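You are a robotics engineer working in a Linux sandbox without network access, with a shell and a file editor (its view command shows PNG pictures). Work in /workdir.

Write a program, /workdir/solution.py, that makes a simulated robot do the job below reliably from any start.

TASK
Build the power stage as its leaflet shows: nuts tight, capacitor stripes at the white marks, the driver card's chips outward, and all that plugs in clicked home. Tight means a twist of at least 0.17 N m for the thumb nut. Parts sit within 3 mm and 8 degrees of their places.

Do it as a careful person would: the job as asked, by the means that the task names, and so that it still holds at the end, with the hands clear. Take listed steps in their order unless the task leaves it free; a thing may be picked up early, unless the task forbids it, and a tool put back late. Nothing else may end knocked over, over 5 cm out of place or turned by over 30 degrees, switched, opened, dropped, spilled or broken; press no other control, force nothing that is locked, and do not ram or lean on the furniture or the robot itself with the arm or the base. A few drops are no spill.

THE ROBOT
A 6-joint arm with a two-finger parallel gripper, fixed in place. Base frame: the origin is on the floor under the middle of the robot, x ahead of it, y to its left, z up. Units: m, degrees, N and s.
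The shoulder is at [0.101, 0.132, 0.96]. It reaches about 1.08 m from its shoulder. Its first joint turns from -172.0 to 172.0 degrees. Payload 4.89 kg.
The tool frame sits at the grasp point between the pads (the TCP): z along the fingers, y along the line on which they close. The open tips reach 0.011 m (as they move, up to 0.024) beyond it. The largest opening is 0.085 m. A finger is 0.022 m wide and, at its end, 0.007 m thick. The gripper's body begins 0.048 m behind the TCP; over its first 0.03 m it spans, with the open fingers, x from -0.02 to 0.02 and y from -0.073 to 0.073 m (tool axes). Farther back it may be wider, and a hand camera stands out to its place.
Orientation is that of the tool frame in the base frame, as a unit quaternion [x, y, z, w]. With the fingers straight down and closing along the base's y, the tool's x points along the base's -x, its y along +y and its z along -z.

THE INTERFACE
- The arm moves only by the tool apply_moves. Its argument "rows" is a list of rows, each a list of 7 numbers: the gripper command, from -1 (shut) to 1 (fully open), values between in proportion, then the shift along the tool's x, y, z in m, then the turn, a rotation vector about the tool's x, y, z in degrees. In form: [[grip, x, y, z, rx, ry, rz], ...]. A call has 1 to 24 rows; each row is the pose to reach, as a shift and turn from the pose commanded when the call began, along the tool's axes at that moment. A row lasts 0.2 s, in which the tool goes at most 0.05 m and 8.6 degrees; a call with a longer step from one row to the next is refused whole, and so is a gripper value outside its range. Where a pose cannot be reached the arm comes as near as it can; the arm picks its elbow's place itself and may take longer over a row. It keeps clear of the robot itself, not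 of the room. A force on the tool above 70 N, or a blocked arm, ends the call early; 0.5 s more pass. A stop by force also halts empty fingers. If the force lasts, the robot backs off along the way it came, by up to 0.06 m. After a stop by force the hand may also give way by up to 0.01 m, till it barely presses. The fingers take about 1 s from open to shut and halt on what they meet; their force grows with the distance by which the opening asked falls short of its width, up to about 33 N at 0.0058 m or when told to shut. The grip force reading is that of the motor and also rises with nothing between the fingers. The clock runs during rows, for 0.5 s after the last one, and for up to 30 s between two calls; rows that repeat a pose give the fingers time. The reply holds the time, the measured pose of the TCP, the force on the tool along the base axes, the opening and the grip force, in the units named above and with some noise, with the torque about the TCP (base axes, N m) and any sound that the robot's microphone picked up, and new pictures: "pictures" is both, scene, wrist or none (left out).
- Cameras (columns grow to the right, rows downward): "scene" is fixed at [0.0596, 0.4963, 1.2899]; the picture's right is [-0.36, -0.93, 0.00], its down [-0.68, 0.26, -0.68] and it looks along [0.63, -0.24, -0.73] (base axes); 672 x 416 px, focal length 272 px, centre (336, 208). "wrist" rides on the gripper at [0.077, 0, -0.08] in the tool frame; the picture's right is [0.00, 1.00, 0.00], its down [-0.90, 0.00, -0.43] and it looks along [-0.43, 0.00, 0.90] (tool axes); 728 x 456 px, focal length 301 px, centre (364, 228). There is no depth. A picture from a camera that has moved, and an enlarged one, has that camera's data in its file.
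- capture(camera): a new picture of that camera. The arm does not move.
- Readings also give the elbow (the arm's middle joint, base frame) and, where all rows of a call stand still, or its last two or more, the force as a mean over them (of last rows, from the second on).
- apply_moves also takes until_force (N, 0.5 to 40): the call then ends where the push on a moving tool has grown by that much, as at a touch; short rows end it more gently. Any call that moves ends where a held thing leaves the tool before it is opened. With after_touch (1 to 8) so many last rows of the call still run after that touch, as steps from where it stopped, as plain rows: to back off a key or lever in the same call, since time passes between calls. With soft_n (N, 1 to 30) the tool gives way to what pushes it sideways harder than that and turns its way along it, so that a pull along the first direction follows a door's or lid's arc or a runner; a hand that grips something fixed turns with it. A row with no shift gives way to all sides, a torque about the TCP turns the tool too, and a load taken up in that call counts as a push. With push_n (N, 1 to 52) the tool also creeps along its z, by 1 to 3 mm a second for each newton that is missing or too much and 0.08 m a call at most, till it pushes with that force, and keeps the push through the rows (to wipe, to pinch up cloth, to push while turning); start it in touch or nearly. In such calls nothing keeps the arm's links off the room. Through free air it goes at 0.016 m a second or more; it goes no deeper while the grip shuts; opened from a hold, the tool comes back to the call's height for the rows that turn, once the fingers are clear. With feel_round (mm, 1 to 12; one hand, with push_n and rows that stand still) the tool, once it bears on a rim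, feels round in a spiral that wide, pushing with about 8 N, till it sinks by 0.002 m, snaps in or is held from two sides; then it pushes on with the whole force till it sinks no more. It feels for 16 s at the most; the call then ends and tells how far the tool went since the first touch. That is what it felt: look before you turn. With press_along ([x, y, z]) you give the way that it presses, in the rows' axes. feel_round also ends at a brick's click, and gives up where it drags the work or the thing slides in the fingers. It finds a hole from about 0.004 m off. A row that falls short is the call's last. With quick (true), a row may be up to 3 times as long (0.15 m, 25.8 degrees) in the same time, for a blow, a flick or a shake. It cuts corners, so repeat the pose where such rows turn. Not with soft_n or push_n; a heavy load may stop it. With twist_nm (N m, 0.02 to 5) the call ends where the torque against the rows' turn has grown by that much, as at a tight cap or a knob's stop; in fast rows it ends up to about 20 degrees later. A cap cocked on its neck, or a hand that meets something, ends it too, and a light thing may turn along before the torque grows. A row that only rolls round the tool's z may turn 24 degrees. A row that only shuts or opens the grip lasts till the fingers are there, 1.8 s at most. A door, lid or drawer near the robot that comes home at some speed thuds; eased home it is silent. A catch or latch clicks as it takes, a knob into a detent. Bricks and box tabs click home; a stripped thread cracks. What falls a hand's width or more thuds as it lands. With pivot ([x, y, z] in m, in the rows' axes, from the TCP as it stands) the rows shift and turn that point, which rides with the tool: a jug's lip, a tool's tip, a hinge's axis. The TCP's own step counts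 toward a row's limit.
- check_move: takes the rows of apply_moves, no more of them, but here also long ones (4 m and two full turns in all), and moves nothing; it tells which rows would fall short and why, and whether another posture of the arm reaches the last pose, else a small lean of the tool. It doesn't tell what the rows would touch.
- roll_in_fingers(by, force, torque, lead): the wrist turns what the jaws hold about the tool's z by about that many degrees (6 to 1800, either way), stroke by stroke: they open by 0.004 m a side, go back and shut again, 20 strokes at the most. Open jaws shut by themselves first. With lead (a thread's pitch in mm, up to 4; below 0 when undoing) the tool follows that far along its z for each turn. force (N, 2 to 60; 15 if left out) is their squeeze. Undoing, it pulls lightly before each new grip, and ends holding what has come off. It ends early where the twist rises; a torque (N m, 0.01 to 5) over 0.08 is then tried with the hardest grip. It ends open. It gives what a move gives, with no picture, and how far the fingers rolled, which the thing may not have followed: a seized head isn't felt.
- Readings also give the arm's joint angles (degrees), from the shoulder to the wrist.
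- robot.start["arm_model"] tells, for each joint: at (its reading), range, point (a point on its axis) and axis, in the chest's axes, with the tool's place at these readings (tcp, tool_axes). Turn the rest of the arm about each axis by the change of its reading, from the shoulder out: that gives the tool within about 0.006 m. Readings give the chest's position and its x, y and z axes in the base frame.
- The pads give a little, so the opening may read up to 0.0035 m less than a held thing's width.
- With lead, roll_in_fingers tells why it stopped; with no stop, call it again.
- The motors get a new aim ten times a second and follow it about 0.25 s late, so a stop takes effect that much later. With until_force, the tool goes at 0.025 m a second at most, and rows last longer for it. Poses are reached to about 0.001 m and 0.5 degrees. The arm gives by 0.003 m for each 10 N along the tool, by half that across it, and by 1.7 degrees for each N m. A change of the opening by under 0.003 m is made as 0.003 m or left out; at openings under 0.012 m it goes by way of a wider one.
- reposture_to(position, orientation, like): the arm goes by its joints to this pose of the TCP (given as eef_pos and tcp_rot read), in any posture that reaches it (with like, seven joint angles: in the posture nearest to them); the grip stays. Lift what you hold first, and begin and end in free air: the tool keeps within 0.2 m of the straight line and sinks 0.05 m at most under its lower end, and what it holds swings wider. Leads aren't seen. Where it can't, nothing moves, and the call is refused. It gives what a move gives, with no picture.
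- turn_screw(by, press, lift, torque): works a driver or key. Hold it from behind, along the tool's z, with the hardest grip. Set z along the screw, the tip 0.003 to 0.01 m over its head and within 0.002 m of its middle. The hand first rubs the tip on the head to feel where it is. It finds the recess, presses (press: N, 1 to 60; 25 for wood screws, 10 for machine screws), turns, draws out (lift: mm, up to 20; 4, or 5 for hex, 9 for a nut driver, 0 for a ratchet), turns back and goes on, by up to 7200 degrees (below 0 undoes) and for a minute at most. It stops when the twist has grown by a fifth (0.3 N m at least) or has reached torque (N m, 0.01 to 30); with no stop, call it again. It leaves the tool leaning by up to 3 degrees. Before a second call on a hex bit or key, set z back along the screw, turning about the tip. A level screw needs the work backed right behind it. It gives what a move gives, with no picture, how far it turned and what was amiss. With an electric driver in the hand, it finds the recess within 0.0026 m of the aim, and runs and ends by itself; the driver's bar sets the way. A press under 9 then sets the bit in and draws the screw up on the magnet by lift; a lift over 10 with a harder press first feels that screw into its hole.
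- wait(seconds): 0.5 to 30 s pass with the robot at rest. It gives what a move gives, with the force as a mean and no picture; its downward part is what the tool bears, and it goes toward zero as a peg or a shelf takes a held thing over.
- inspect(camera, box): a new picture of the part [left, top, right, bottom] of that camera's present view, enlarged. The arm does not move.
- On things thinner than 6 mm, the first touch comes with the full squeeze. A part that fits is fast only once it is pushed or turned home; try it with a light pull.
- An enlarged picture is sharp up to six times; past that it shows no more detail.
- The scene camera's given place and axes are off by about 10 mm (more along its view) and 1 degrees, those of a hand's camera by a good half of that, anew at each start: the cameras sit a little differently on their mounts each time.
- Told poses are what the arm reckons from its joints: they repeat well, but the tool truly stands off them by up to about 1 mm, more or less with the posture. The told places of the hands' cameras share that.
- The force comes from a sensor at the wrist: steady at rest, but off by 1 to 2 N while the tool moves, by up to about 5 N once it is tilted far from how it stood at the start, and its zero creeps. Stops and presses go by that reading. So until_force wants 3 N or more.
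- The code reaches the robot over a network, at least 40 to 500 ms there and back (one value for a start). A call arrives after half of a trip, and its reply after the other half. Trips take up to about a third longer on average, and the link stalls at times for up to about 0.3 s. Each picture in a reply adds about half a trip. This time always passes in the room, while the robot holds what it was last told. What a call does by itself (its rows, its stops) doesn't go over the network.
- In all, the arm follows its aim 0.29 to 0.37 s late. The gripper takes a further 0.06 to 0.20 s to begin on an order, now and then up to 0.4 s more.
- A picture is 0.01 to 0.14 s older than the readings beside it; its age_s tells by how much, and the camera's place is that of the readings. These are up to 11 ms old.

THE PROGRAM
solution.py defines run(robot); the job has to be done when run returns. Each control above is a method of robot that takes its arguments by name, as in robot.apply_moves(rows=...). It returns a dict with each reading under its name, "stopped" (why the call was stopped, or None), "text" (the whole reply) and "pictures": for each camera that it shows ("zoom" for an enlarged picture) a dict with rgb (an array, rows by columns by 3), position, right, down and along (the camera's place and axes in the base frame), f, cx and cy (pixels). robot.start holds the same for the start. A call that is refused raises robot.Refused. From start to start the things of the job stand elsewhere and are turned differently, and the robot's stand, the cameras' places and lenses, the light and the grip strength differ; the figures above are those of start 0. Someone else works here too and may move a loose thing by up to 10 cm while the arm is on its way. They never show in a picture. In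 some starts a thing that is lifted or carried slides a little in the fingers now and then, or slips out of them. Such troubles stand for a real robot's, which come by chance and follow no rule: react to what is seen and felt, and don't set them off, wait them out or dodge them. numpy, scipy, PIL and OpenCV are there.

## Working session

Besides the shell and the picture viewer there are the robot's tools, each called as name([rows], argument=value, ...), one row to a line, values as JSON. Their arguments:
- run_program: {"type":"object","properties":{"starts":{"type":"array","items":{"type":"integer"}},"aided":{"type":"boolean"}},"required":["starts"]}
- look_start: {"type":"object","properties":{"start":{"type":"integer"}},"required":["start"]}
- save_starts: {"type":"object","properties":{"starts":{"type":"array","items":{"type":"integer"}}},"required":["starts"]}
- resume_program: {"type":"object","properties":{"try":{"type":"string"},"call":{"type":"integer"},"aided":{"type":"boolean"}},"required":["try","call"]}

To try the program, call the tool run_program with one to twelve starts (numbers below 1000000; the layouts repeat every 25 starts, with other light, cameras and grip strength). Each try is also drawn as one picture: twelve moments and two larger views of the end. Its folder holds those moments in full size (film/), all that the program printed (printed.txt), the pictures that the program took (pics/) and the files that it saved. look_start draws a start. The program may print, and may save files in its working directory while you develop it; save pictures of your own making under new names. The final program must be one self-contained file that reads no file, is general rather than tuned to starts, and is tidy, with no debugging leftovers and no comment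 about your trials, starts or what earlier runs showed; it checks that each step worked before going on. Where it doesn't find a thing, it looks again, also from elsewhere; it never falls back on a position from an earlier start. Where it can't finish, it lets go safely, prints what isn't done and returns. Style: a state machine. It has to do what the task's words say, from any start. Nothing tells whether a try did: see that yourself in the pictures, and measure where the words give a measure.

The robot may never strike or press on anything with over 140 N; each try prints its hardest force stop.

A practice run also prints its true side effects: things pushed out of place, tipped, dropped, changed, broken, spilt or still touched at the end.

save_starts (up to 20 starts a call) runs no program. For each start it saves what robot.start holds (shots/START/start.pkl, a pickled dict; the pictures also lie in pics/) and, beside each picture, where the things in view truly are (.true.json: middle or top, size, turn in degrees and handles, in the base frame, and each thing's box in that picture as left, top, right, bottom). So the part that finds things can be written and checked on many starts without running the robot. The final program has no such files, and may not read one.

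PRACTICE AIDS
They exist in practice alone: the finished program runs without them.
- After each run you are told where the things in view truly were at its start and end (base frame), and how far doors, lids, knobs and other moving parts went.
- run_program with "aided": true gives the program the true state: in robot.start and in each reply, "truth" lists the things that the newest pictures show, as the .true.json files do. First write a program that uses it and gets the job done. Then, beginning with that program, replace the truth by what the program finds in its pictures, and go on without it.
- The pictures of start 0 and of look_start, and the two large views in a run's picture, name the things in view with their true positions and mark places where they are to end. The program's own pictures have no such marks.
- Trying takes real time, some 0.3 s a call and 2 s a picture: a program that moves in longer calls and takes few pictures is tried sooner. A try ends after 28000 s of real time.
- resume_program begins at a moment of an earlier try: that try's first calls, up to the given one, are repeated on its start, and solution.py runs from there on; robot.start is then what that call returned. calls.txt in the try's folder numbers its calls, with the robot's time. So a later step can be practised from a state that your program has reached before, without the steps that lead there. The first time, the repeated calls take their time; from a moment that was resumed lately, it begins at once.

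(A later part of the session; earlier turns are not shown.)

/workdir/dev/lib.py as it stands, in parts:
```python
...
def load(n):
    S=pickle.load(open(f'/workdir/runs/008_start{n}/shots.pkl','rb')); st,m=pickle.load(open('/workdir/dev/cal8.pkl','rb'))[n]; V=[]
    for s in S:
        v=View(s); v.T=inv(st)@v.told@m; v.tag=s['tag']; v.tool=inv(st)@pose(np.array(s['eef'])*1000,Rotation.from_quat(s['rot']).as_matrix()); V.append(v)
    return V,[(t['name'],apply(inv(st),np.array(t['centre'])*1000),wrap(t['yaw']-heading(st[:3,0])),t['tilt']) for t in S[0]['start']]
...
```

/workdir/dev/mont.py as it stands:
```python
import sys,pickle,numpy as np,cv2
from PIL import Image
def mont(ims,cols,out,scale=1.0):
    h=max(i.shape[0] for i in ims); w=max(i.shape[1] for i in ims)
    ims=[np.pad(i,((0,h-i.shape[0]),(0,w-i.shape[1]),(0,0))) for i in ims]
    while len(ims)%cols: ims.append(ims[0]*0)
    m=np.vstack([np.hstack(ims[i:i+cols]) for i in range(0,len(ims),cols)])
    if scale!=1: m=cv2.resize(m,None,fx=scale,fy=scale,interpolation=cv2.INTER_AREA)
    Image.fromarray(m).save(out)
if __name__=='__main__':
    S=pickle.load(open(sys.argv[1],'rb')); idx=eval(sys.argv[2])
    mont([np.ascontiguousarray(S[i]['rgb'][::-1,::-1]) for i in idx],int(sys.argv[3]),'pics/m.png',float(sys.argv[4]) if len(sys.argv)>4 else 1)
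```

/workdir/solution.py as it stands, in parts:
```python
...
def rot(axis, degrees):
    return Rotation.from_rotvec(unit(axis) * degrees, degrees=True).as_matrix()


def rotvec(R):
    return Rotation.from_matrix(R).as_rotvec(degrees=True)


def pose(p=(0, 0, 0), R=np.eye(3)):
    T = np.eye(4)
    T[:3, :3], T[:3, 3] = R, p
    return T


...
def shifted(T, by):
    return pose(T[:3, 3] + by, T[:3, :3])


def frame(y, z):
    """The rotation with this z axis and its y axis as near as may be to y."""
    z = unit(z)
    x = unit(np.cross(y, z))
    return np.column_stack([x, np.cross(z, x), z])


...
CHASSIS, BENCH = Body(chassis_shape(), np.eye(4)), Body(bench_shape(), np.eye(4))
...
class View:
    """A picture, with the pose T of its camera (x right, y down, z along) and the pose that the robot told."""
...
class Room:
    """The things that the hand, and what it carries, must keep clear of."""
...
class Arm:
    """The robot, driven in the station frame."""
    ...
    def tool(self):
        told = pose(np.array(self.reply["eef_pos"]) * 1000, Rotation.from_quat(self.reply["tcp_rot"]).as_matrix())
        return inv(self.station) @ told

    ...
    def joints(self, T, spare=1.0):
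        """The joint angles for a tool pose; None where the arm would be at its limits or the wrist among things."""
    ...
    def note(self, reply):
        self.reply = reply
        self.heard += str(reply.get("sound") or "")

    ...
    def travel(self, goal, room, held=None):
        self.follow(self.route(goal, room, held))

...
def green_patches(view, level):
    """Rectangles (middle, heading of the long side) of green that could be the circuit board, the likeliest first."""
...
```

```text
tcp_rot: [-0.267, 0.963, 0.014, 0.031]
contact_force: [0.2, -0.5, -0.6]
mean force: [0.32, -0.28, -0.5]
wrist_torque: [0.08, 0.02, 0.03]
grip_width: 0.04
gripper_force: 0.0
joint angles: [8.8, 45.0, 0.0, 32.2, 80.6, 88.0, -22.2]
elbow: [0.356, 0.0528, 1.26]
joints allow a turn about the tool's z of: [190.0, -150.0]
chest position: [0.0001, 0.0, 0.9602]
chest axes: [[1.0, 0.0, 0.0], [0.0, 1.0, 0.0], [0.0, 0.0, 1.0]] dict_keys(['stopped', 'text', 't', 'eef_pos', 'tcp_rot', 'contact_force', 'mean force', 'wrist_torque', 'grip_width', 'gripper_force', 'joint angles', 'elbow', "joints allow a turn about the tool's z of", 'chest position', 'chest axes', 'truth', 'pictures'])

start 14: the program ran to its end; ended at 42 s after 25 calls; force stops 0; side effects: none; picture: runs/009_start14/film.png
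truly, at the start (base frame, m): pink insulator plate middle [0.401, 0.655, 0.759], turned -45.0 degrees; white switching module middle [0.298, 0.546, 0.769], turned -41.0 degrees; pink insulator plate middle [0.348, 0.709, 0.759], turned -45.0 degrees; white switching module middle [0.209, 0.619, 0.769], turned -137.0 degrees; small square fan middle [0.326, 0.781, 0.78], turned 27.0 degrees; thumb nut middle [0.27, 0.459, 0.76], turned -92.0 degrees; thumb nut middle [0.354, 0.399, 0.76], turned -131.0 degrees; thumb nut middle [0.432, 0.403, 0.76], turned 18.0 degrees; thumb nut middle [0.444, 0.329, 0.76], turned 5.0 degrees; red bus bar middle [0.556, 0.267, 0.766], turned -45.0 degrees; blue bus bar middle [0.525, 0.235, 0.766], turned -45.0 degrees; striped capacitor middle [0.638, 0.157, 0.775], turned -95.0 degrees; striped capacitor middle [0.705, 0.11, 0.768], turned 160.0 degrees; striped capacitor middle [0.74, 0.04, 0.768], turned 89.0 degrees; main transformer middle [0.755, 0.26, 0.772], turned 162.0 degrees; orange start relay middle [0.771, 0.089, 0.761], turned 160.0 degrees
truly, at the end (base frame, m): pink insulator plate middle [0.401, 0.655, 0.759], turned -45.0 degrees; white switching module middle [0.298, 0.546, 0.769], turned -41.0 degrees; pink insulator plate middle [0.348, 0.709, 0.759], turned -45.0 degrees; white switching module middle [0.209, 0.619, 0.769], turned -137.0 degrees; small square fan middle [0.326, 0.781, 0.78], turned 27.0 degrees; thumb nut middle [0.27, 0.459, 0.76], turned -92.0 degrees; thumb nut middle [0.354, 0.399, 0.76], turned -131.0 degrees; thumb nut middle [0.432, 0.403, 0.76], turned 18.0 degrees; thumb nut middle [0.444, 0.329, 0.76], turned 5.0 degrees; red bus bar middle [0.556, 0.267, 0.766], turned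 -45.0 degrees; blue bus bar middle [0.525, 0.235, 0.766], turned -45.0 degrees; striped capacitor middle [0.638, 0.157, 0.775], turned -95.0 degrees; striped capacitor middle [0.705, 0.11, 0.768], turned 160.0 degrees; striped capacitor middle [0.74, 0.04, 0.768], turned 89.0 degrees; main transformer middle [0.755, 0.26, 0.772], turned 162.0 degrees; orange start relay middle [0.771, 0.089, 0.761], turned 160.0 degrees
[(array([603.96173096, 325.42758179, 768.        ]), 135.65625)]
chassis [557.52129813 441.08341082 752.06040424] -45.12076404582758 0.9510469436645508
[566.8 432.9 750. ] [-4.2  2.6  2.2] 0.13 0.4
[563.4 435.5 750.2] [-7.7  5.7  4.7] 0.19 0.5
[563.5 435.5 750.1] [-7.9  4.7  4.7] 0.39 1.3
[563.5 435.5 749.6] [-7.7  4.1  5.1] 0.35 0.4
err [-0.12  0.62  0.  ] 0.11
err [0.02 0.62 0.  ] 0.11
err [ 0.23 -1.15 -0.1 ] 0.11
err [-0.05  0.55 -0.1 ] 0.48
t: 42.2
eef_pos: [0.7692, 0.0972, 1.1214]
tcp_rot: [-0.221, 0.975, 0.011, 0.039]
contact_force: [0.9, 0.6, 0.2]
mean force: [0.77, 0.8, 0.37]
wrist_torque: [-0.09, 0.12, 0.0]
grip_width: 0.0404
gripper_force: 0.1
joint angles: [-3.8, 27.1, 0.0, 60.4, 91.3, 87.6, -29.2]
elbow: [0.2529, -0.0062, 1.339]
joints allow a turn about the tool's z of: [200.0, -140.0]
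chest position: [-0.0001, 0.0, 0.9601]
chest axes: [[1.0, 0.0, 0.0], [0.0, 1.0, 0.0], [0.0, 0.0, 1.0]] dict_keys(['stopped', 'text', 't', 'eef_pos', 'tcp_rot', 'contact_force', 'mean force', 'wrist_torque', 'grip_width', 'gripper_force', 'joint angles', 'elbow', "joints allow a turn about the tool's z of", 'chest position', 'chest axes', 'truth', 'pictures'])

start 17: the program crashed; ended at 0 s after 0 calls; force stops 0; side effects: none; picture: runs/009_start17/film.png
truly, at the start (base frame, m): pink insulator plate middle [0.577, 0.691, 0.759], turned -45.0 degrees; white switching module middle [0.491, 0.56, 0.769], turned -49.0 degrees; pink insulator plate middle [0.524, 0.744, 0.759], turned -45.0 degrees; white switching module middle [0.425, 0.631, 0.769], turned -51.0 degrees; small square fan middle [0.418, 0.716, 0.78], turned -37.0 degrees; thumb nut middle [0.438, 0.504, 0.76], turned -87.0 degrees; thumb nut middle [0.495, 0.431, 0.756], turned -158.0 degrees; thumb nut middle [0.56, 0.416, 0.76], turned 98.0 degrees; thumb nut middle [0.653, 0.373, 0.76], turned -31.0 degrees; red bus bar middle [0.733, 0.302, 0.766], turned -45.0 degrees; blue bus bar middle [0.677, 0.269, 0.757], turned -21.0 degrees; striped capacitor middle [0.783, 0.181, 0.768], turned 120.0 degrees; striped capacitor middle [0.889, 0.141, 0.768], turned -77.0 degrees; striped capacitor middle [1.085, 0.058, 0.758], turned -1.0 degrees; main transformer middle [0.898, 0.27, 0.772], turned -60.0 degrees; orange start relay middle [1.064, 0.163, 0.756], turned 58.0 degrees
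truly, at the end (base frame, m): pink insulator plate middle [0.577, 0.691, 0.759], turned -45.0 degrees; white switching module middle [0.491, 0.56, 0.769], turned -49.0 degrees; pink insulator plate middle [0.524, 0.744, 0.759], turned -45.0 degrees; white switching module middle [0.425, 0.631, 0.769], turned -51.0 degrees; small square fan middle [0.418, 0.716, 0.78], turned -37.0 degrees; thumb nut middle [0.438, 0.504, 0.76], turned -87.0 degrees; thumb nut middle [0.495, 0.431, 0.756], turned -158.0 degrees; thumb nut middle [0.56, 0.416, 0.76], turned 98.0 degrees; thumb nut middle [0.653, 0.373, 0.76], turned -31.0 degrees; red bus bar middle [0.733, 0.302, 0.766], turned -45.0 degrees; blue bus bar middle [0.677, 0.269, 0.757], turned -21.0 degrees; striped capacitor middle [0.783, 0.181, 0.768], turned 120.0 degrees; striped capacitor middle [0.889, 0.141, 0.768], turned -77.0 degrees; striped capacitor middle [1.085, 0.058, 0.758], turned -1.0 degrees; main transformer middle [0.898, 0.27, 0.772], turned -60.0 degrees; orange start relay middle [1.064, 0.163, 0.756], turned 58.0 degrees
[]
Traceback (most recent call last):
  File "solution.py", line 1044, in run
    mid=P[0][0]; arm.station=station_at(mid,heading(mid)-90)
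        ~^^^
IndexError: list index out of range

start 18: the program ran to its end; ended at 36 s after 25 calls; force stops 0; side effects: none; picture: runs/009_start18/film.png
truly, at the start (base frame, m): pink insulator plate middle [0.436, 0.62, 0.759], turned -45.0 degrees; white switching module middle [0.334, 0.511, 0.769], turned -41.0 degrees; pink insulator plate middle [0.383, 0.673, 0.759], turned -45.0 degrees; white switching module middle [0.284, 0.56, 0.769], turned -51.0 degrees; small square fan middle [0.264, 0.666, 0.78], turned -112.0 degrees; thumb nut middle [0.328, 0.41, 0.76], turned 166.0 degrees; thumb nut middle [0.376, 0.333, 0.754], turned 177.0 degrees; thumb nut middle [0.474, 0.325, 0.76], turned -169.0 degrees; thumb nut middle [0.52, 0.3, 0.76], turned 77.0 degrees; red bus bar middle [0.581, 0.22, 0.761], turned -45.0 degrees; blue bus bar middle [0.56, 0.199, 0.766], turned -45.0 degrees; striped capacitor middle [0.663, 0.117, 0.768], turned -53.0 degrees; striped capacitor middle [0.721, 0.051, 0.768], turned 174.0 degrees; striped capacitor middle [0.811, 0.106, 0.768], turned -3.0 degrees; main transformer middle [0.726, 0.174, 0.772], turned -75.0 degrees; orange start relay middle [0.873, 0.258, 0.761], turned -133.0 degrees
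truly, at the end (base frame, m): pink insulator plate middle [0.436, 0.62, 0.759], turned -45.0 degrees; white switching module middle [0.334, 0.511, 0.769], turned -41.0 degrees; pink insulator plate middle [0.383, 0.673, 0.759], turned -45.0 degrees; white switching module middle [0.284, 0.56, 0.769], turned -51.0 degrees; small square fan middle [0.264, 0.666, 0.78], turned -112.0 degrees; thumb nut middle [0.328, 0.41, 0.76], turned 166.0 degrees; thumb nut middle [0.376, 0.333, 0.754], turned 177.0 degrees; thumb nut middle [0.474, 0.325, 0.76], turned -169.0 degrees; thumb nut middle [0.52, 0.3, 0.76], turned 77.0 degrees; red bus bar middle [0.581, 0.22, 0.761], turned -45.0 degrees; blue bus bar middle [0.56, 0.199, 0.766], turned -45.0 degrees; striped capacitor middle [0.663, 0.117, 0.768], turned -53.0 degrees; striped capacitor middle [0.721, 0.051, 0.768], turned 174.0 degrees; striped capacitor middle [0.811, 0.106, 0.768], turned -3.0 degrees; main transformer middle [0.726, 0.174, 0.772], turned -75.0 degrees; orange start relay middle [0.873, 0.258, 0.761], turned -133.0 degrees
[(array([637.10778809, 289.34542847, 768.        ]), 136.91948699951172)]
chassis [603.2369966  403.71554492 745.04403394] -44.90858281778484 0.6960833072662354
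[598.4 399.8 744.9] [ 0.5 -3.5 -2.4] 0.14 0.5
[598.4 400.2 749.9] [-1.2  0.1 -6. ] 0.18 0.6
[598.5 400.  749.6] [-1.  -1.  -5.8] 0.33 0.4
[598.6 400.  749. ] [-0.7 -1.8 -5.3] 0.3 0.4
err [-0.48  0.41 -0.1 ] 0.11
err [-0.41  0.48 -0.1 ] 0.11
err [ 0.51 -0.29 -0.1 ] 0.11
err [ 0.3  -0.08 -0.2 ] 0.47
t: 36.0
eef_pos: [0.8168, 0.0616, 1.1136]
tcp_rot: [-0.214, 0.976, 0.015, 0.036]
contact_force: [-0.4, -0.5, 0.6]
mean force: [-0.57, -0.48, 0.58]
wrist_torque: [0.06, -0.05, -0.01]
grip_width: 0.0403
gripper_force: 0.2
joint angles: [-6.5, 34.5, 0.0, 49.7, 87.6, 87.0, -31.1]
elbow: [0.2999, -0.02, 1.3098]
joints allow a turn about the tool's z of: [200.0, -140.0]
chest position: [-0.0, 0.0001, 0.96]
chest axes: [[1.0, 0.0, 0.0], [0.0, 1.0, 0.0], [0.0, 0.0, 1.0]] dict_keys(['stopped', 'text', 't', 'eef_pos', 'tcp_rot', 'contact_force', 'mean force', 'wrist_torque', 'grip_width', 'gripper_force', 'joint angles', 'elbow', "joints allow a turn about the tool's z of", 'chest position', 'chest axes', 'truth', 'pictures'])

start 19: the program ran to its end; ended at 42 s after 25 calls; force stops 0; side effects: none; picture: runs/009_start19/film.png
truly, at the start (base frame, m): pink insulator plate middle [0.542, 0.655, 0.759], turned -45.0 degrees; white switching module middle [0.46, 0.556, 0.769], turned -70.0 degrees; pink insulator plate middle [0.489, 0.709, 0.759], turned -45.0 degrees; white switching module middle [0.351, 0.667, 0.769], turned 84.0 degrees; small square fan middle [0.455, 0.783, 0.78], turned -134.0 degrees; thumb nut middle [0.443, 0.452, 0.76], turned -61.0 degrees; thumb nut middle [0.537, 0.442, 0.76], turned 140.0 degrees; thumb nut middle [0.519, 0.347, 0.758], turned -158.0 degrees; thumb nut middle [0.585, 0.344, 0.77], turned -45.0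 degrees; red bus bar middle [0.698, 0.267, 0.766], turned -45.0 degrees; blue bus bar middle [0.666, 0.235, 0.766], turned -45.0 degrees; striped capacitor middle [0.738, 0.155, 0.768], turned 52.0 degrees; striped capacitor middle [0.729, 0.1, 0.763], turned -5.0 degrees; striped capacitor middle [0.92, 0.157, 0.768], turned 133.0 degrees; main transformer middle [0.845, 0.214, 0.772], turned 76.0 degrees; orange start relay middle [0.944, 0.095, 0.761], turned -177.0 degrees
truly, at the end (base frame, m): pink insulator plate middle [0.542, 0.655, 0.759], turned -45.0 degrees; white switching module middle [0.46, 0.556, 0.769], turned -70.0 degrees; pink insulator plate middle [0.489, 0.709, 0.759], turned -45.0 degrees; white switching module middle [0.351, 0.667, 0.769], turned 84.0 degrees; small square fan middle [0.455, 0.783, 0.78], turned -134.0 degrees; thumb nut middle [0.443, 0.452, 0.76], turned -61.0 degrees; thumb nut middle [0.537, 0.442, 0.76], turned 140.0 degrees; thumb nut middle [0.519, 0.347, 0.758], turned -158.0 degrees; thumb nut middle [0.585, 0.344, 0.77], turned -45.0 degrees; red bus bar middle [0.698, 0.267, 0.766], turned -45.0 degrees; blue bus bar middle [0.666, 0.235, 0.766], turned -45.0 degrees; striped capacitor middle [0.738, 0.155, 0.768], turned 52.0 degrees; striped capacitor middle [0.729, 0.1, 0.763], turned -5.0 degrees; striped capacitor middle [0.92, 0.157, 0.768], turned 133.0 degrees; main transformer middle [0.845, 0.214, 0.772], turned 76.0 degrees; orange start relay middle [0.944, 0.095, 0.761], turned -177.0 degrees
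[(array([782.03961182, 365.34619141, 768.        ]), 135.24396133422852)]
chassis [714.10441429 441.99716396 738.012482  ] -45.11211544469747 0.591010570526123
[703.3 436.7 738.6] [-3.8 -6.3 -3.8] 0.12 0.4
[704.1 436.1 749. ] [ -4.2  -0.1 -12.5] 0.21 0.5
[704.1 436.3 749.2] [ -4.7   0.1 -12.6] 0.22 0.3
[704.2 436.3 749. ] [ -4.4  -0.2 -12.3] 0.22 0.4
err [-0.41 -0.11 -0.5 ] 0.11
err [-0.33 -0.18 -0.6 ] 0.11
err [ 0.59 -0.53  0.3 ] 0.11
err [-0.34  0.52  0.5 ] 0.11
t: 42.1
eef_pos: [0.8671, 0.0963, 1.1084]
tcp_rot: [-0.222, 0.974, 0.004, 0.047]
contact_force: [0.6, -0.4, 0.5]
mean force: [0.46, -0.24, 0.41]
wrist_torque: [0.05, 0.08, 0.01]
grip_width: 0.0404
gripper_force: 0.0
joint angles: [-3.2, 43.9, 0.0, 35.1, 84.1, 88.2, -28.8]
elbow: [0.355, -0.0101, 1.266]
joints allow a turn about the tool's z of: [200.0, -140.0]
chest position: [0.0001, -0.0, 0.9599]
chest axes: [[1.0, 0.0, 0.0], [0.0, 1.0, 0.0], [0.0, 0.0, 1.0]] dict_keys(['stopped', 'text', 't', 'eef_pos', 'tcp_rot', 'contact_force', 'mean force', 'wrist_torque', 'grip_width', 'gripper_force', 'joint angles', 'elbow', "joints allow a turn about the tool's z of", 'chest position', 'chest axes', 'truth', 'pictures'])

start 2: the program ran to its end; ended at 43 s after 25 calls; force stops 0; side effects: none; picture: runs/009_start2/film.png
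truly, at the start (base frame, m): pink insulator plate middle [0.436, 0.691, 0.759], turned -45.0 degrees; white switching module middle [0.344, 0.557, 0.769], turned -58.0 degrees; pink insulator plate middle [0.383, 0.744, 0.759], turned -45.0 degrees; white switching module middle [0.246, 0.626, 0.769], turned 27.0 degrees; small square fan middle [0.253, 0.724, 0.78], turned 180.0 degrees; thumb nut middle [0.343, 0.435, 0.755], turned -110.0 degrees; thumb nut middle [0.408, 0.45, 0.77], turned -45.0 degrees; thumb nut middle [0.443, 0.415, 0.77], turned -45.0 degrees; thumb nut middle [0.557, 0.343, 0.762], turned -80.0 degrees; red bus bar middle [0.634, 0.25, 0.762], turned -48.0 degrees; blue bus bar middle [0.56, 0.27, 0.766], turned -45.0 degrees; striped capacitor middle [0.631, 0.175, 0.768], turned -159.0 degrees; striped capacitor middle [0.773, 0.134, 0.768], turned 123.0 degrees; striped capacitor middle [0.877, 0.079, 0.758], turned -51.0 degrees; main transformer middle [0.727, 0.24, 0.772], turned -50.0 degrees; orange start relay middle [0.73, 0.095, 0.761], turned -132.0 degrees
truly, at the end (base frame, m): pink insulator plate middle [0.436, 0.691, 0.759], turned -45.0 degrees; white switching module middle [0.344, 0.557, 0.769], turned -58.0 degrees; pink insulator plate middle [0.383, 0.744, 0.759], turned -45.0 degrees; white switching module middle [0.246, 0.626, 0.769], turned 27.0 degrees; small square fan middle [0.253, 0.724, 0.78], turned 180.0 degrees; thumb nut middle [0.343, 0.435, 0.755], turned -110.0 degrees; thumb nut middle [0.408, 0.45, 0.77], turned -45.0 degrees; thumb nut middle [0.443, 0.415, 0.77], turned -45.0 degrees; thumb nut middle [0.557, 0.343, 0.762], turned -80.0 degrees; red bus bar middle [0.634, 0.25, 0.762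], turned -48.0 degrees; blue bus bar middle [0.56, 0.27, 0.766], turned -45.0 degrees; striped capacitor middle [0.631, 0.175, 0.768], turned -159.0 degrees; striped capacitor middle [0.773, 0.134, 0.768], turned 123.0 degrees; striped capacitor middle [0.877, 0.079, 0.758], turned -51.0 degrees; main transformer middle [0.727, 0.24, 0.772], turned -50.0 degrees; orange start relay middle [0.73, 0.095, 0.761], turned -132.0 degrees
[(array([667.42883301, 406.53204346, 768.        ]), 135.0238800048828)]
chassis [594.79542721 471.214462   754.80732374] -44.81021156011804 1.080303430557251
[598.8 471.9 753.5] [2.6 7.6 4.7] 0.23 0.4
[597.6 472.1 750.1] [2.5 5.7 7.3] 0.21 0.5
[598.1 471.8 749.6] [2.7 3.8 7.1] 0.46 0.3
[598.1 471.9 749.4] [2.6 3.4 7.5] 0.41 0.4
err [-0.34  0.33  0.6 ] 0.11
err [ 1.15 -0.02 -0.4 ] 0.11
err [-0.97 -0.6   0.5 ] 0.38
err [ 0.02  0.4  -0.3 ] 0.11
t: 42.8
eef_pos: [0.8069, 0.1232, 1.1227]
tcp_rot: [-0.235, 0.971, 0.015, 0.038]
contact_force: [0.3, -0.4, 0.2]
mean force: [0.05, -0.29, 0.06]
wrist_torque: [0.04, 0.04, 0.0]
grip_width: 0.0396
gripper_force: 0.1
joint angles: [-1.7, 34.0, 0.0, 49.4, 87.2, 87.2, -28.8]
elbow: [0.2981, 0.0, 1.3119]
joints allow a turn about the tool's z of: [200.0, -140.0]
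chest position: [-0.0001, 0.0, 0.96]
chest axes: [[1.0, 0.0, 0.0], [0.0, 1.0, 0.0], [0.0, 0.0, 1.0]] dict_keys(['stopped', 'text', 't', 'eef_pos', 'tcp_rot', 'contact_force', 'mean force', 'wrist_torque', 'grip_width', 'gripper_force', 'joint angles', 'elbow', "joints allow a turn about the tool's z of", 'chest position', 'chest axes', 'truth', 'pictures'])
```

```bash
cd /workdir; cat > dev/e3.py <<'E'
def run(robot):
    arm=Arm(robot); room=Room([BENCH,CHASSIS]); L=open('log.txt','w')
    np.set_printoptions(suppress=True,linewidth=170,precision=2)
    arm.station=pose([598.9,471.4,750.5],rot(Z,-45))
    g=pose([-60,0,170],frame(X,-Z)@rot(Z,180)); print(arm.joints(g),file=L)
    arm.travel(g,room); C=g.copy()
    def rep(tag): print(tag,(arm.tool[:3,3]-C[:3,3]),rotvec(arm.tool[:3,:3]@C[:3,:3].T),arm.reply['joint angles'],file=L)
    def mv(d,n=1,hold=0):
        nonlocal C
        loc=C[:3,:3].T@np.array(d,float)/1000
        rows=[[1.0,*(loc*(k+1)/n).tolist(),0,0,0] for k in range(n)]; rows+=[rows[-1]]*hold
        arm.note(robot.apply_moves(rows=rows)); C=shifted(C,d); rep(f'{d} {n} {hold}')
    rep('start')
    for k in range(3): mv([0,0,0])
    arm.note(robot.wait(seconds=3)); rep('wait')
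    for ax in (X,Y,Z):
        for k in range(8): mv(.25*ax)
        for k in range(8): mv(-.25*ax)
    for k in range(3):
        mv([0,0,20],2); mv([0,0,-20],5)
    for k in range(3):
        mv([10,0,0],2); mv([-10,0,0],2)
    for k in range(5): mv([0,0,-3],1,2)
    L.close()
E
cat src/*.py dev/e3.py > solution.py
python3 - <<'E'
exec(open('/workdir/dev/lib.py').read())
ims=[]
for n in range(20):
    s=pickle.load(open(f'shots/{n}/start.pkl','rb')); v=View(s['pictures']['scene']); P=green_patches(v,768)
    if not P or n==14: ims.append(v.rgb); print(n,P)
mont(ims,3,'pics/m.png')
E
```

```text
7 []
10 []
14 [(array([604.65, 324.76, 768.  ]), 135.65625)]
17 []
```

run_program(starts=[6], aided=true)

```text
start 6: the program ran to its end; ended at 70 s after 70 calls; force stops 0; side effects: none; picture: runs/010_start6/film.png
truly, at the start (base frame, m): pink insulator plate middle [0.436, 0.691, 0.759], turned -45.0 degrees; white switching module middle [0.334, 0.581, 0.769], turned -41.0 degrees; pink insulator plate middle [0.383, 0.744, 0.759], turned -45.0 degrees; white switching module middle [0.284, 0.631, 0.769], turned -51.0 degrees; small square fan middle [0.222, 0.726, 0.777], turned -166.0 degrees; thumb nut middle [0.378, 0.535, 0.76], turned 175.0 degrees; thumb nut middle [0.425, 0.477, 0.76], turned -91.0 degrees; thumb nut middle [0.443, 0.415, 0.77], turned -45.0 degrees; thumb nut middle [0.493, 0.383, 0.76], turned -106.0 degrees; red bus bar middle [0.592, 0.302, 0.766], turned -45.0 degrees; blue bus bar middle [0.52, 0.262, 0.756], turned -83.0 degrees; striped capacitor middle [0.627, 0.102, 0.758], turned -127.0 degrees; striped capacitor middle [0.72, 0.146, 0.775], turned -10.0 degrees; striped capacitor middle [0.844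, 0.041, 0.758], turned -79.0 degrees; main transformer middle [0.774, 0.275, 0.772], turned 15.0 degrees; orange start relay middle [0.73, 0.205, 0.761], turned 138.0 degrees
truly, at the end (base frame, m): pink insulator plate middle [0.436, 0.691, 0.759], turned -45.0 degrees; white switching module middle [0.334, 0.581, 0.769], turned -41.0 degrees; pink insulator plate middle [0.383, 0.744, 0.759], turned -45.0 degrees; white switching module middle [0.284, 0.631, 0.769], turned -51.0 degrees; small square fan middle [0.222, 0.726, 0.777], turned -166.0 degrees; thumb nut middle [0.378, 0.535, 0.76], turned 175.0 degrees; thumb nut middle [0.425, 0.477, 0.76], turned -91.0 degrees; thumb nut middle [0.443, 0.415, 0.77], turned -45.0 degrees; thumb nut middle [0.493, 0.383, 0.76], turned -106.0 degrees; red bus bar middle [0.592, 0.302, 0.766], turned -45.0 degrees; blue bus bar middle [0.52, 0.262, 0.756], turned -83.0 degrees; striped capacitor middle [0.627, 0.102, 0.758], turned -127.0 degrees; orange start relay middle [0.73, 0.205, 0.761], turned 138.0 degrees; power chassis middle [0.599, 0.472, 0.793], turned -45.0 degrees; long kitting board middle [0.574, 0.447, 0.751], turned -45.0 degrees; power stage leaflet middle [0.799, 0.646, 0.873], turned -45.0 degrees
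```

```bash
cd /workdir; cat runs/010_start6/log.txt | cut -c1-150
```

```text
[ 35.18  34.21  78.08 112.3   90.    -9.82]
start [-0.1   0.14 -0.2 ] [ 0.04  0.11 -0.08] [35.2, 34.3, 0.0, 78.0, 112.3, 89.9, -9.7]
[0, 0, 0] 1 0 [0.04 0.   0.  ] [ 0.04  0.11 -0.23] [35.2, 34.2, 0.0, 78.1, 112.4, 89.9, -9.6]
[0, 0, 0] 1 0 [0.04 0.   0.  ] [ 0.04  0.11 -0.23] [35.2, 34.2, 0.0, 78.1, 112.4, 89.9, -9.6]
[0, 0, 0] 1 0 [0.04 0.   0.  ] [ 0.04  0.11 -0.23] [35.2, 34.2, 0.0, 78.1, 112.4, 89.9, -9.6]
wait [0.04 0.   0.  ] [ 0.04  0.11 -0.23] [35.2, 34.2, 0.0, 78.1, 112.4, 89.9, -9.6]
[0.25 0.   0.  ] 1 0 [-0.21  0.    0.  ] [ 0.04  0.11 -0.23] [35.2, 34.2, 0.0, 78.1, 112.4, 89.9, -9.6]
[0.25 0.   0.  ] 1 0 [-0.46  0.    0.  ] [ 0.04  0.11 -0.23] [35.2, 34.2, 0.0, 78.1, 112.4, 89.9, -9.6]
[0.25 0.   0.  ] 1 0 [ 0.63  0.21 -0.2 ] [ 0.04  0.11 -0.23] [35.1, 34.2, 0.0, 78.1, 112.4, 89.9, -9.8]
[0.25 0.   0.  ] 1 0 [ 0.31  0.14 -0.2 ] [ 0.04  0.11 -0.23] [35.1, 34.2, 0.0, 78.1, 112.4, 89.9, -9.8]
[0.25 0.   0.  ] 1 0 [ 0.06  0.14 -0.2 ] [ 0.04  0.11 -0.23] [35.1, 34.2, 0.0, 78.1, 112.4, 89.9, -9.8]
[0.25 0.   0.  ] 1 0 [-0.19  0.14 -0.2 ] [ 0.04  0.11 -0.23] [35.1, 34.2, 0.0, 78.1, 112.4, 89.9, -9.8]
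[0.25 0.   0.  ] 1 0 [-0.44  0.14 -0.2 ] [ 0.04  0.11 -0.23] [35.1, 34.2, 0.0, 78.1, 112.4, 89.9, -9.8]
[0.25 0.   0.  ] 1 0 [-0.69  0.14 -0.2 ] [ 0.04  0.11 -0.23] [35.1, 34.2, 0.0, 78.1, 112.4, 89.9, -9.8]
[-0.25 -0.   -0.  ] 1 0 [-0.44  0.14 -0.2 ] [ 0.04  0.11 -0.23] [35.1, 34.2, 0.0, 78.1, 112.4, 89.9, -9.8]
[-0.25 -0.   -0.  ] 1 0 [-0.19  0.14 -0.2 ] [ 0.04  0.11 -0.23] [35.1, 34.2, 0.0, 78.1, 112.4, 89.9, -9.8]
[-0.25 -0.   -0.  ] 1 0 [ 0.06  0.14 -0.2 ] [ 0.04  0.11 -0.23] [35.1, 34.2, 0.0, 78.1, 112.4, 89.9, -9.8]
[-0.25 -0.   -0.  ] 1 0 [ 0.31  0.14 -0.2 ] [ 0.04  0.11 -0.23] [35.1, 34.2, 0.0, 78.1, 112.4, 89.9, -9.8]
[-0.25 -0.   -0.  ] 1 0 [ 0.56  0.14 -0.2 ] [ 0.04  0.11 -0.23] [35.1, 34.2, 0.0, 78.1, 112.4, 89.9, -9.8]
[-0.25 -0.   -0.  ] 1 0 [ 0.81  0.14 -0.2 ] [ 0.04  0.11 -0.23] [35.1, 34.2, 0.0, 78.1, 112.4, 89.9, -9.8]
[-0.25 -0.   -0.  ] 1 0 [ 0.28 -0.49 -0.4 ] [ 0.04  0.11 -0.23] [35.1, 34.2, 0.0, 78.2, 112.5, 89.9, -9.7]
[-0.25 -0.   -0.  ] 1 0 [ 0.18 -0.71 -0.2 ] [ 0.04  0.11 -0.23] [35.1, 34.1, 0.0, 78.3, 112.5, 89.9, -9.7]
[0.   0.25 0.  ] 1 0 [-0.1   0.03  0.  ] [ 0.04  0.11 -0.23] [35.2, 34.2, 0.0, 78.1, 112.4, 89.9, -9.6]
[0.   0.25 0.  ] 1 0 [-0.03 -0.29  0.  ] [ 0.04  0.11 -0.23] [35.2, 34.2, 0.0, 78.1, 112.4, 89.9, -9.6]
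[0.   0.25 0.  ] 1 0 [-0.03 -0.54  0.  ] [ 0.04  0.11 -0.23] [35.2, 34.2, 0.0, 78.1, 112.4, 89.9, -9.6]
[0.   0.25 0.  ] 1 0 [ 0.53 -0.08 -0.1 ] [ 0.04  0.11 -0.23] [35.1, 34.3, 0.0, 78.0, 112.4, 89.9, -9.7]
[0.   0.25 0.  ] 1 0 [ 0.53 -0.33 -0.2 ] [ 0.04  0.11 -0.23] [35.1, 34.3, 0.0, 78.0, 112.4, 89.9, -9.7]
[0.   0.25 0.  ] 1 0 [ 0.53 -0.58 -0.1 ] [ 0.04  0.11 -0.23] [35.1, 34.3, 0.0, 78.0, 112.4, 89.9, -9.7]
[0.   0.25 0.  ] 1 0 [ 0.04 -0.05  0.  ] [ 0.11 -0.04 -0.23] [35.2, 34.4, 0.0, 77.8, 112.3, 89.9, -9.6]
[0.   0.25 0.  ] 1 0 [ 0.04 -0.3   0.  ] [ 0.04  0.11 -0.23] [35.2, 34.4, 0.0, 77.8, 112.3, 89.9, -9.6]
[-0.   -0.25 -0.  ] 1 0 [ 0.04 -0.05  0.  ] [ 0.04  0.11 -0.23] [35.2, 34.4, 0.0, 77.8, 112.3, 89.9, -9.6]
[-0.   -0.25 -0.  ] 1 0 [0.04 0.2  0.  ] [ 0.04  0.11 -0.23] [35.2, 34.4, 0.0, 77.8, 112.3, 89.9, -9.6]
[-0.   -0.25 -0.  ] 1 0 [ 0.53 -0.33 -0.1 ] [ 0.04  0.11 -0.23] [35.1, 34.3, 0.0, 78.0, 112.4, 89.9, -9.7]
[-0.   -0.25 -0.  ] 1 0 [ 0.46 -0.01  0.  ] [ 0.04  0.11 -0.23] [35.1, 34.3, 0.0, 78.0, 112.4, 89.9, -9.7]
[-0.   -0.25 -0.  ] 1 0 [0.46 0.24 0.  ] [ 0.04  0.11 -0.23] [35.1, 34.3, 0.0, 78.0, 112.4, 89.9, -9.7]
[-0.   -0.25 -0.  ] 1 0 [0.46 0.49 0.  ] [ 0.04  0.11 -0.23] [35.1, 34.3, 0.0, 78.0, 112.4, 89.9, -9.7]
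[-0.   -0.25 -0.  ] 1 0 [-0.17 -0.04  0.  ] [ 0.04  0.11 -0.23] [35.2, 34.2, 0.0, 78.1, 112.4, 89.9, -9.6]
[-0.   -0.25 -0.  ] 1 0 [-0.25  0.28  0.  ] [ 0.04  0.11 -0.23] [35.2, 34.2, 0.0, 78.1, 112.4, 89.9, -9.6]
[0.   0.   0.25] 1 0 [-0.1   0.28 -0.25] [ 0.04  0.11 -0.23] [35.2, 34.2, 0.0, 78.1, 112.4, 89.9, -9.6]
[0.   0.   0.25] 1 0 [-0.1   0.28 -0.5 ] [ 0.04  0.11 -0.23] [35.2, 34.2, 0.0, 78.1, 112.4, 89.9, -9.6]
[0.   0.   0.25] 1 0 [-0.1   0.14  0.15] [ 0.04  0.11 -0.23] [35.2, 34.2, 0.0, 78.0, 112.3, 89.9, -9.6]
[0.   0.   0.25] 1 0 [-0.1   0.14 -0.1 ] [ 0.04  0.11 -0.23] [35.2, 34.2, 0.0, 78.0, 112.3, 89.9, -9.6]
[0.   0.   0.25] 1 0 [-0.1   0.14 -0.35] [ 0.04  0.11 -0.23] [35.2, 34.2, 0.0, 78.0, 112.3, 89.9, -9.6]
[0.   0.   0.25] 1 0 [-0.1   0.14 -0.6 ] [ 0.04  0.11 -0.23] [35.2, 34.2, 0.0, 78.0, 112.3, 89.9, -9.6]
[0.   0.   0.25] 1 0 [-0.1   0.14 -0.85] [ 0.04  0.11 -0.23] [35.2, 34.2, 0.0, 78.0, 112.3, 89.9, -9.6]
[0.   0.   0.25] 1 0 [-0.25  0.42  0.  ] [ 0.04  0.11 -0.23] [35.2, 34.1, 0.0, 78.0, 112.2, 89.9, -9.6]
[-0.   -0.   -0.25] 1 0 [-0.25  0.42  0.25] [ 0.04  0.11 -0.23] [35.2, 34.1, 0.0, 78.0, 112.2, 89.9, -9.6]
[-0.   -0.   -0.25] 1 0 [-0.17  0.21 -0.6 ] [ 0.04  0.11 -0.23] [35.2, 34.2, 0.0, 78.0, 112.3, 89.9, -9.6]
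[-0.   -0.   -0.25] 1 0 [-0.17  0.21 -0.25] [ 0.04  0.11 -0.23] [35.2, 34.2, 0.0, 78.0, 112.3, 89.9, -9.6]
[-0.   -0.   -0.25] 1 0 [-0.17  0.21  0.  ] [ 0.04  0.11 -0.23] [35.2, 34.2, 0.0, 78.0, 112.3, 89.9, -9.6]
[-0.   -0.   -0.25] 1 0 [-0.17  0.21  0.25] [ 0.04  0.11 -0.23] [35.2, 34.2, 0.0, 78.0, 112.3, 89.9, -9.6]
[-0.   -0.   -0.25] 1 0 [-0.17  0.21  0.5 ] [ 0.04  0.11 -0.23] [35.2, 34.2, 0.0, 78.0, 112.3, 89.9, -9.6]
[-0.   -0.   -0.25] 1 0 [-0.17  0.35 -0.25] [ 0.04  0.11 -0.23] [35.2, 34.3, 0.0, 78.1, 112.4, 89.9, -9.6]
[-0.   -0.   -0.25] 1 0 [-0.17  0.35  0.1 ] [ 0.04  0.11 -0.23] [35.2, 34.2, 0.0, 78.1, 112.4, 89.9, -9.6]
[0, 0, 20] 2 0 [-0.03  0.07  0.1 ] [ 0.04  0.11 -0.23] [35.2, 33.2, 0.0, 76.6, 109.9, 89.9, -9.6]
[0, 0, -20] 5 0 [-0.1   0.42  0.2 ] [ 0.04  0.11 -0.23] [35.2, 34.3, 0.0, 78.1, 112.4, 89.9, -9.6]
[0, 0, 20] 2 0 [-0.32  0.21  0.1 ] [ 0.04  0.11 -0.23] [35.2, 33.2, 0.0, 76.6, 109.9, 89.9, -9.6]
[0, 0, -20] 5 0 [0.11 0.35 0.  ] [ 0.04  0.11 -0.23] [35.2, 34.3, 0.0, 78.1, 112.4, 89.9, -9.7]
[0, 0, 20] 2 0 [0.04 0.14 0.2 ] [ 0.04  0.11 -0.23] [35.2, 33.2, 0.0, 76.6, 109.9, 89.9, -9.7]
[0, 0, -20] 5 0 [ 0.18  0.42 -0.1 ] [ 0.04  0.11 -0.23] [35.2, 34.3, 0.0, 78.1, 112.4, 89.9, -9.7]
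[10, 0, 0] 2 0 [-0.13 -0.21  0.1 ] [ 0.04  0.11 -0.23] [34.3, 34.2, 0.0, 78.2, 112.4, 89.9, -10.5]
[-10, 0, 0] 2 0 [ 0.53 -0.21  0.1 ] [ 0.11 -0.04 -0.23] [35.1, 34.2, 0.0, 78.2, 112.4, 90.0, -9.7]
[10, 0, 0] 2 0 [0.08 0.14 0.  ] [ 0.04  0.11 -0.23] [34.3, 34.2, 0.0, 78.2, 112.4, 89.9, -10.5]
[-10, 0, 0] 2 0 [ 0.74 -0.14  0.  ] [ 0.11 -0.04 -0.23] [35.1, 34.2, 0.0, 78.2, 112.4, 90.0, -9.7]
[10, 0, 0] 2 0 [0.01 0.21 0.3 ] [ 0.04  0.11 -0.23] [34.3, 34.2, 0.0, 78.1, 112.4, 89.9, -10.5]
[-10, 0, 0] 2 0 [0.25 0.07 0.2 ] [ 0.11 -0.04 -0.23] [35.1, 34.2, 0.0, 78.1, 112.4, 90.0, -9.7]
[0, 0, -3] 1 2 [0.39 0.07 0.2 ] [ 0.04  0.11 -0.23] [35.1, 34.4, 0.0, 78.3, 112.8, 89.9, -9.7]
[0, 0, -3] 1 2 [0.18 0.14 0.2 ] [ 0.04  0.11 -0.23] [35.1, 34.5, 0.0, 78.5, 113.1, 89.9, -9.7]
[0, 0, -3] 1 2 [0.39 0.21 0.2 ] [ 0.04  0.11 -0.23] [35.1, 34.7, 0.0, 78.8, 113.5, 89.9, -9.7]
[0, 0, -3] 1 2 [0.39 0.21 0.3 ] [ 0.04  0.11 -0.23] [35.1, 34.8, 0.0, 79.0, 113.9, 89.9, -9.7]
[0, 0, -3] 1 2 [0.6 0.  0.1] [ 0.04  0.11 -0.23] [35.1, 35.0, 0.0, 79.2, 114.3, 89.9, -9.7]
```

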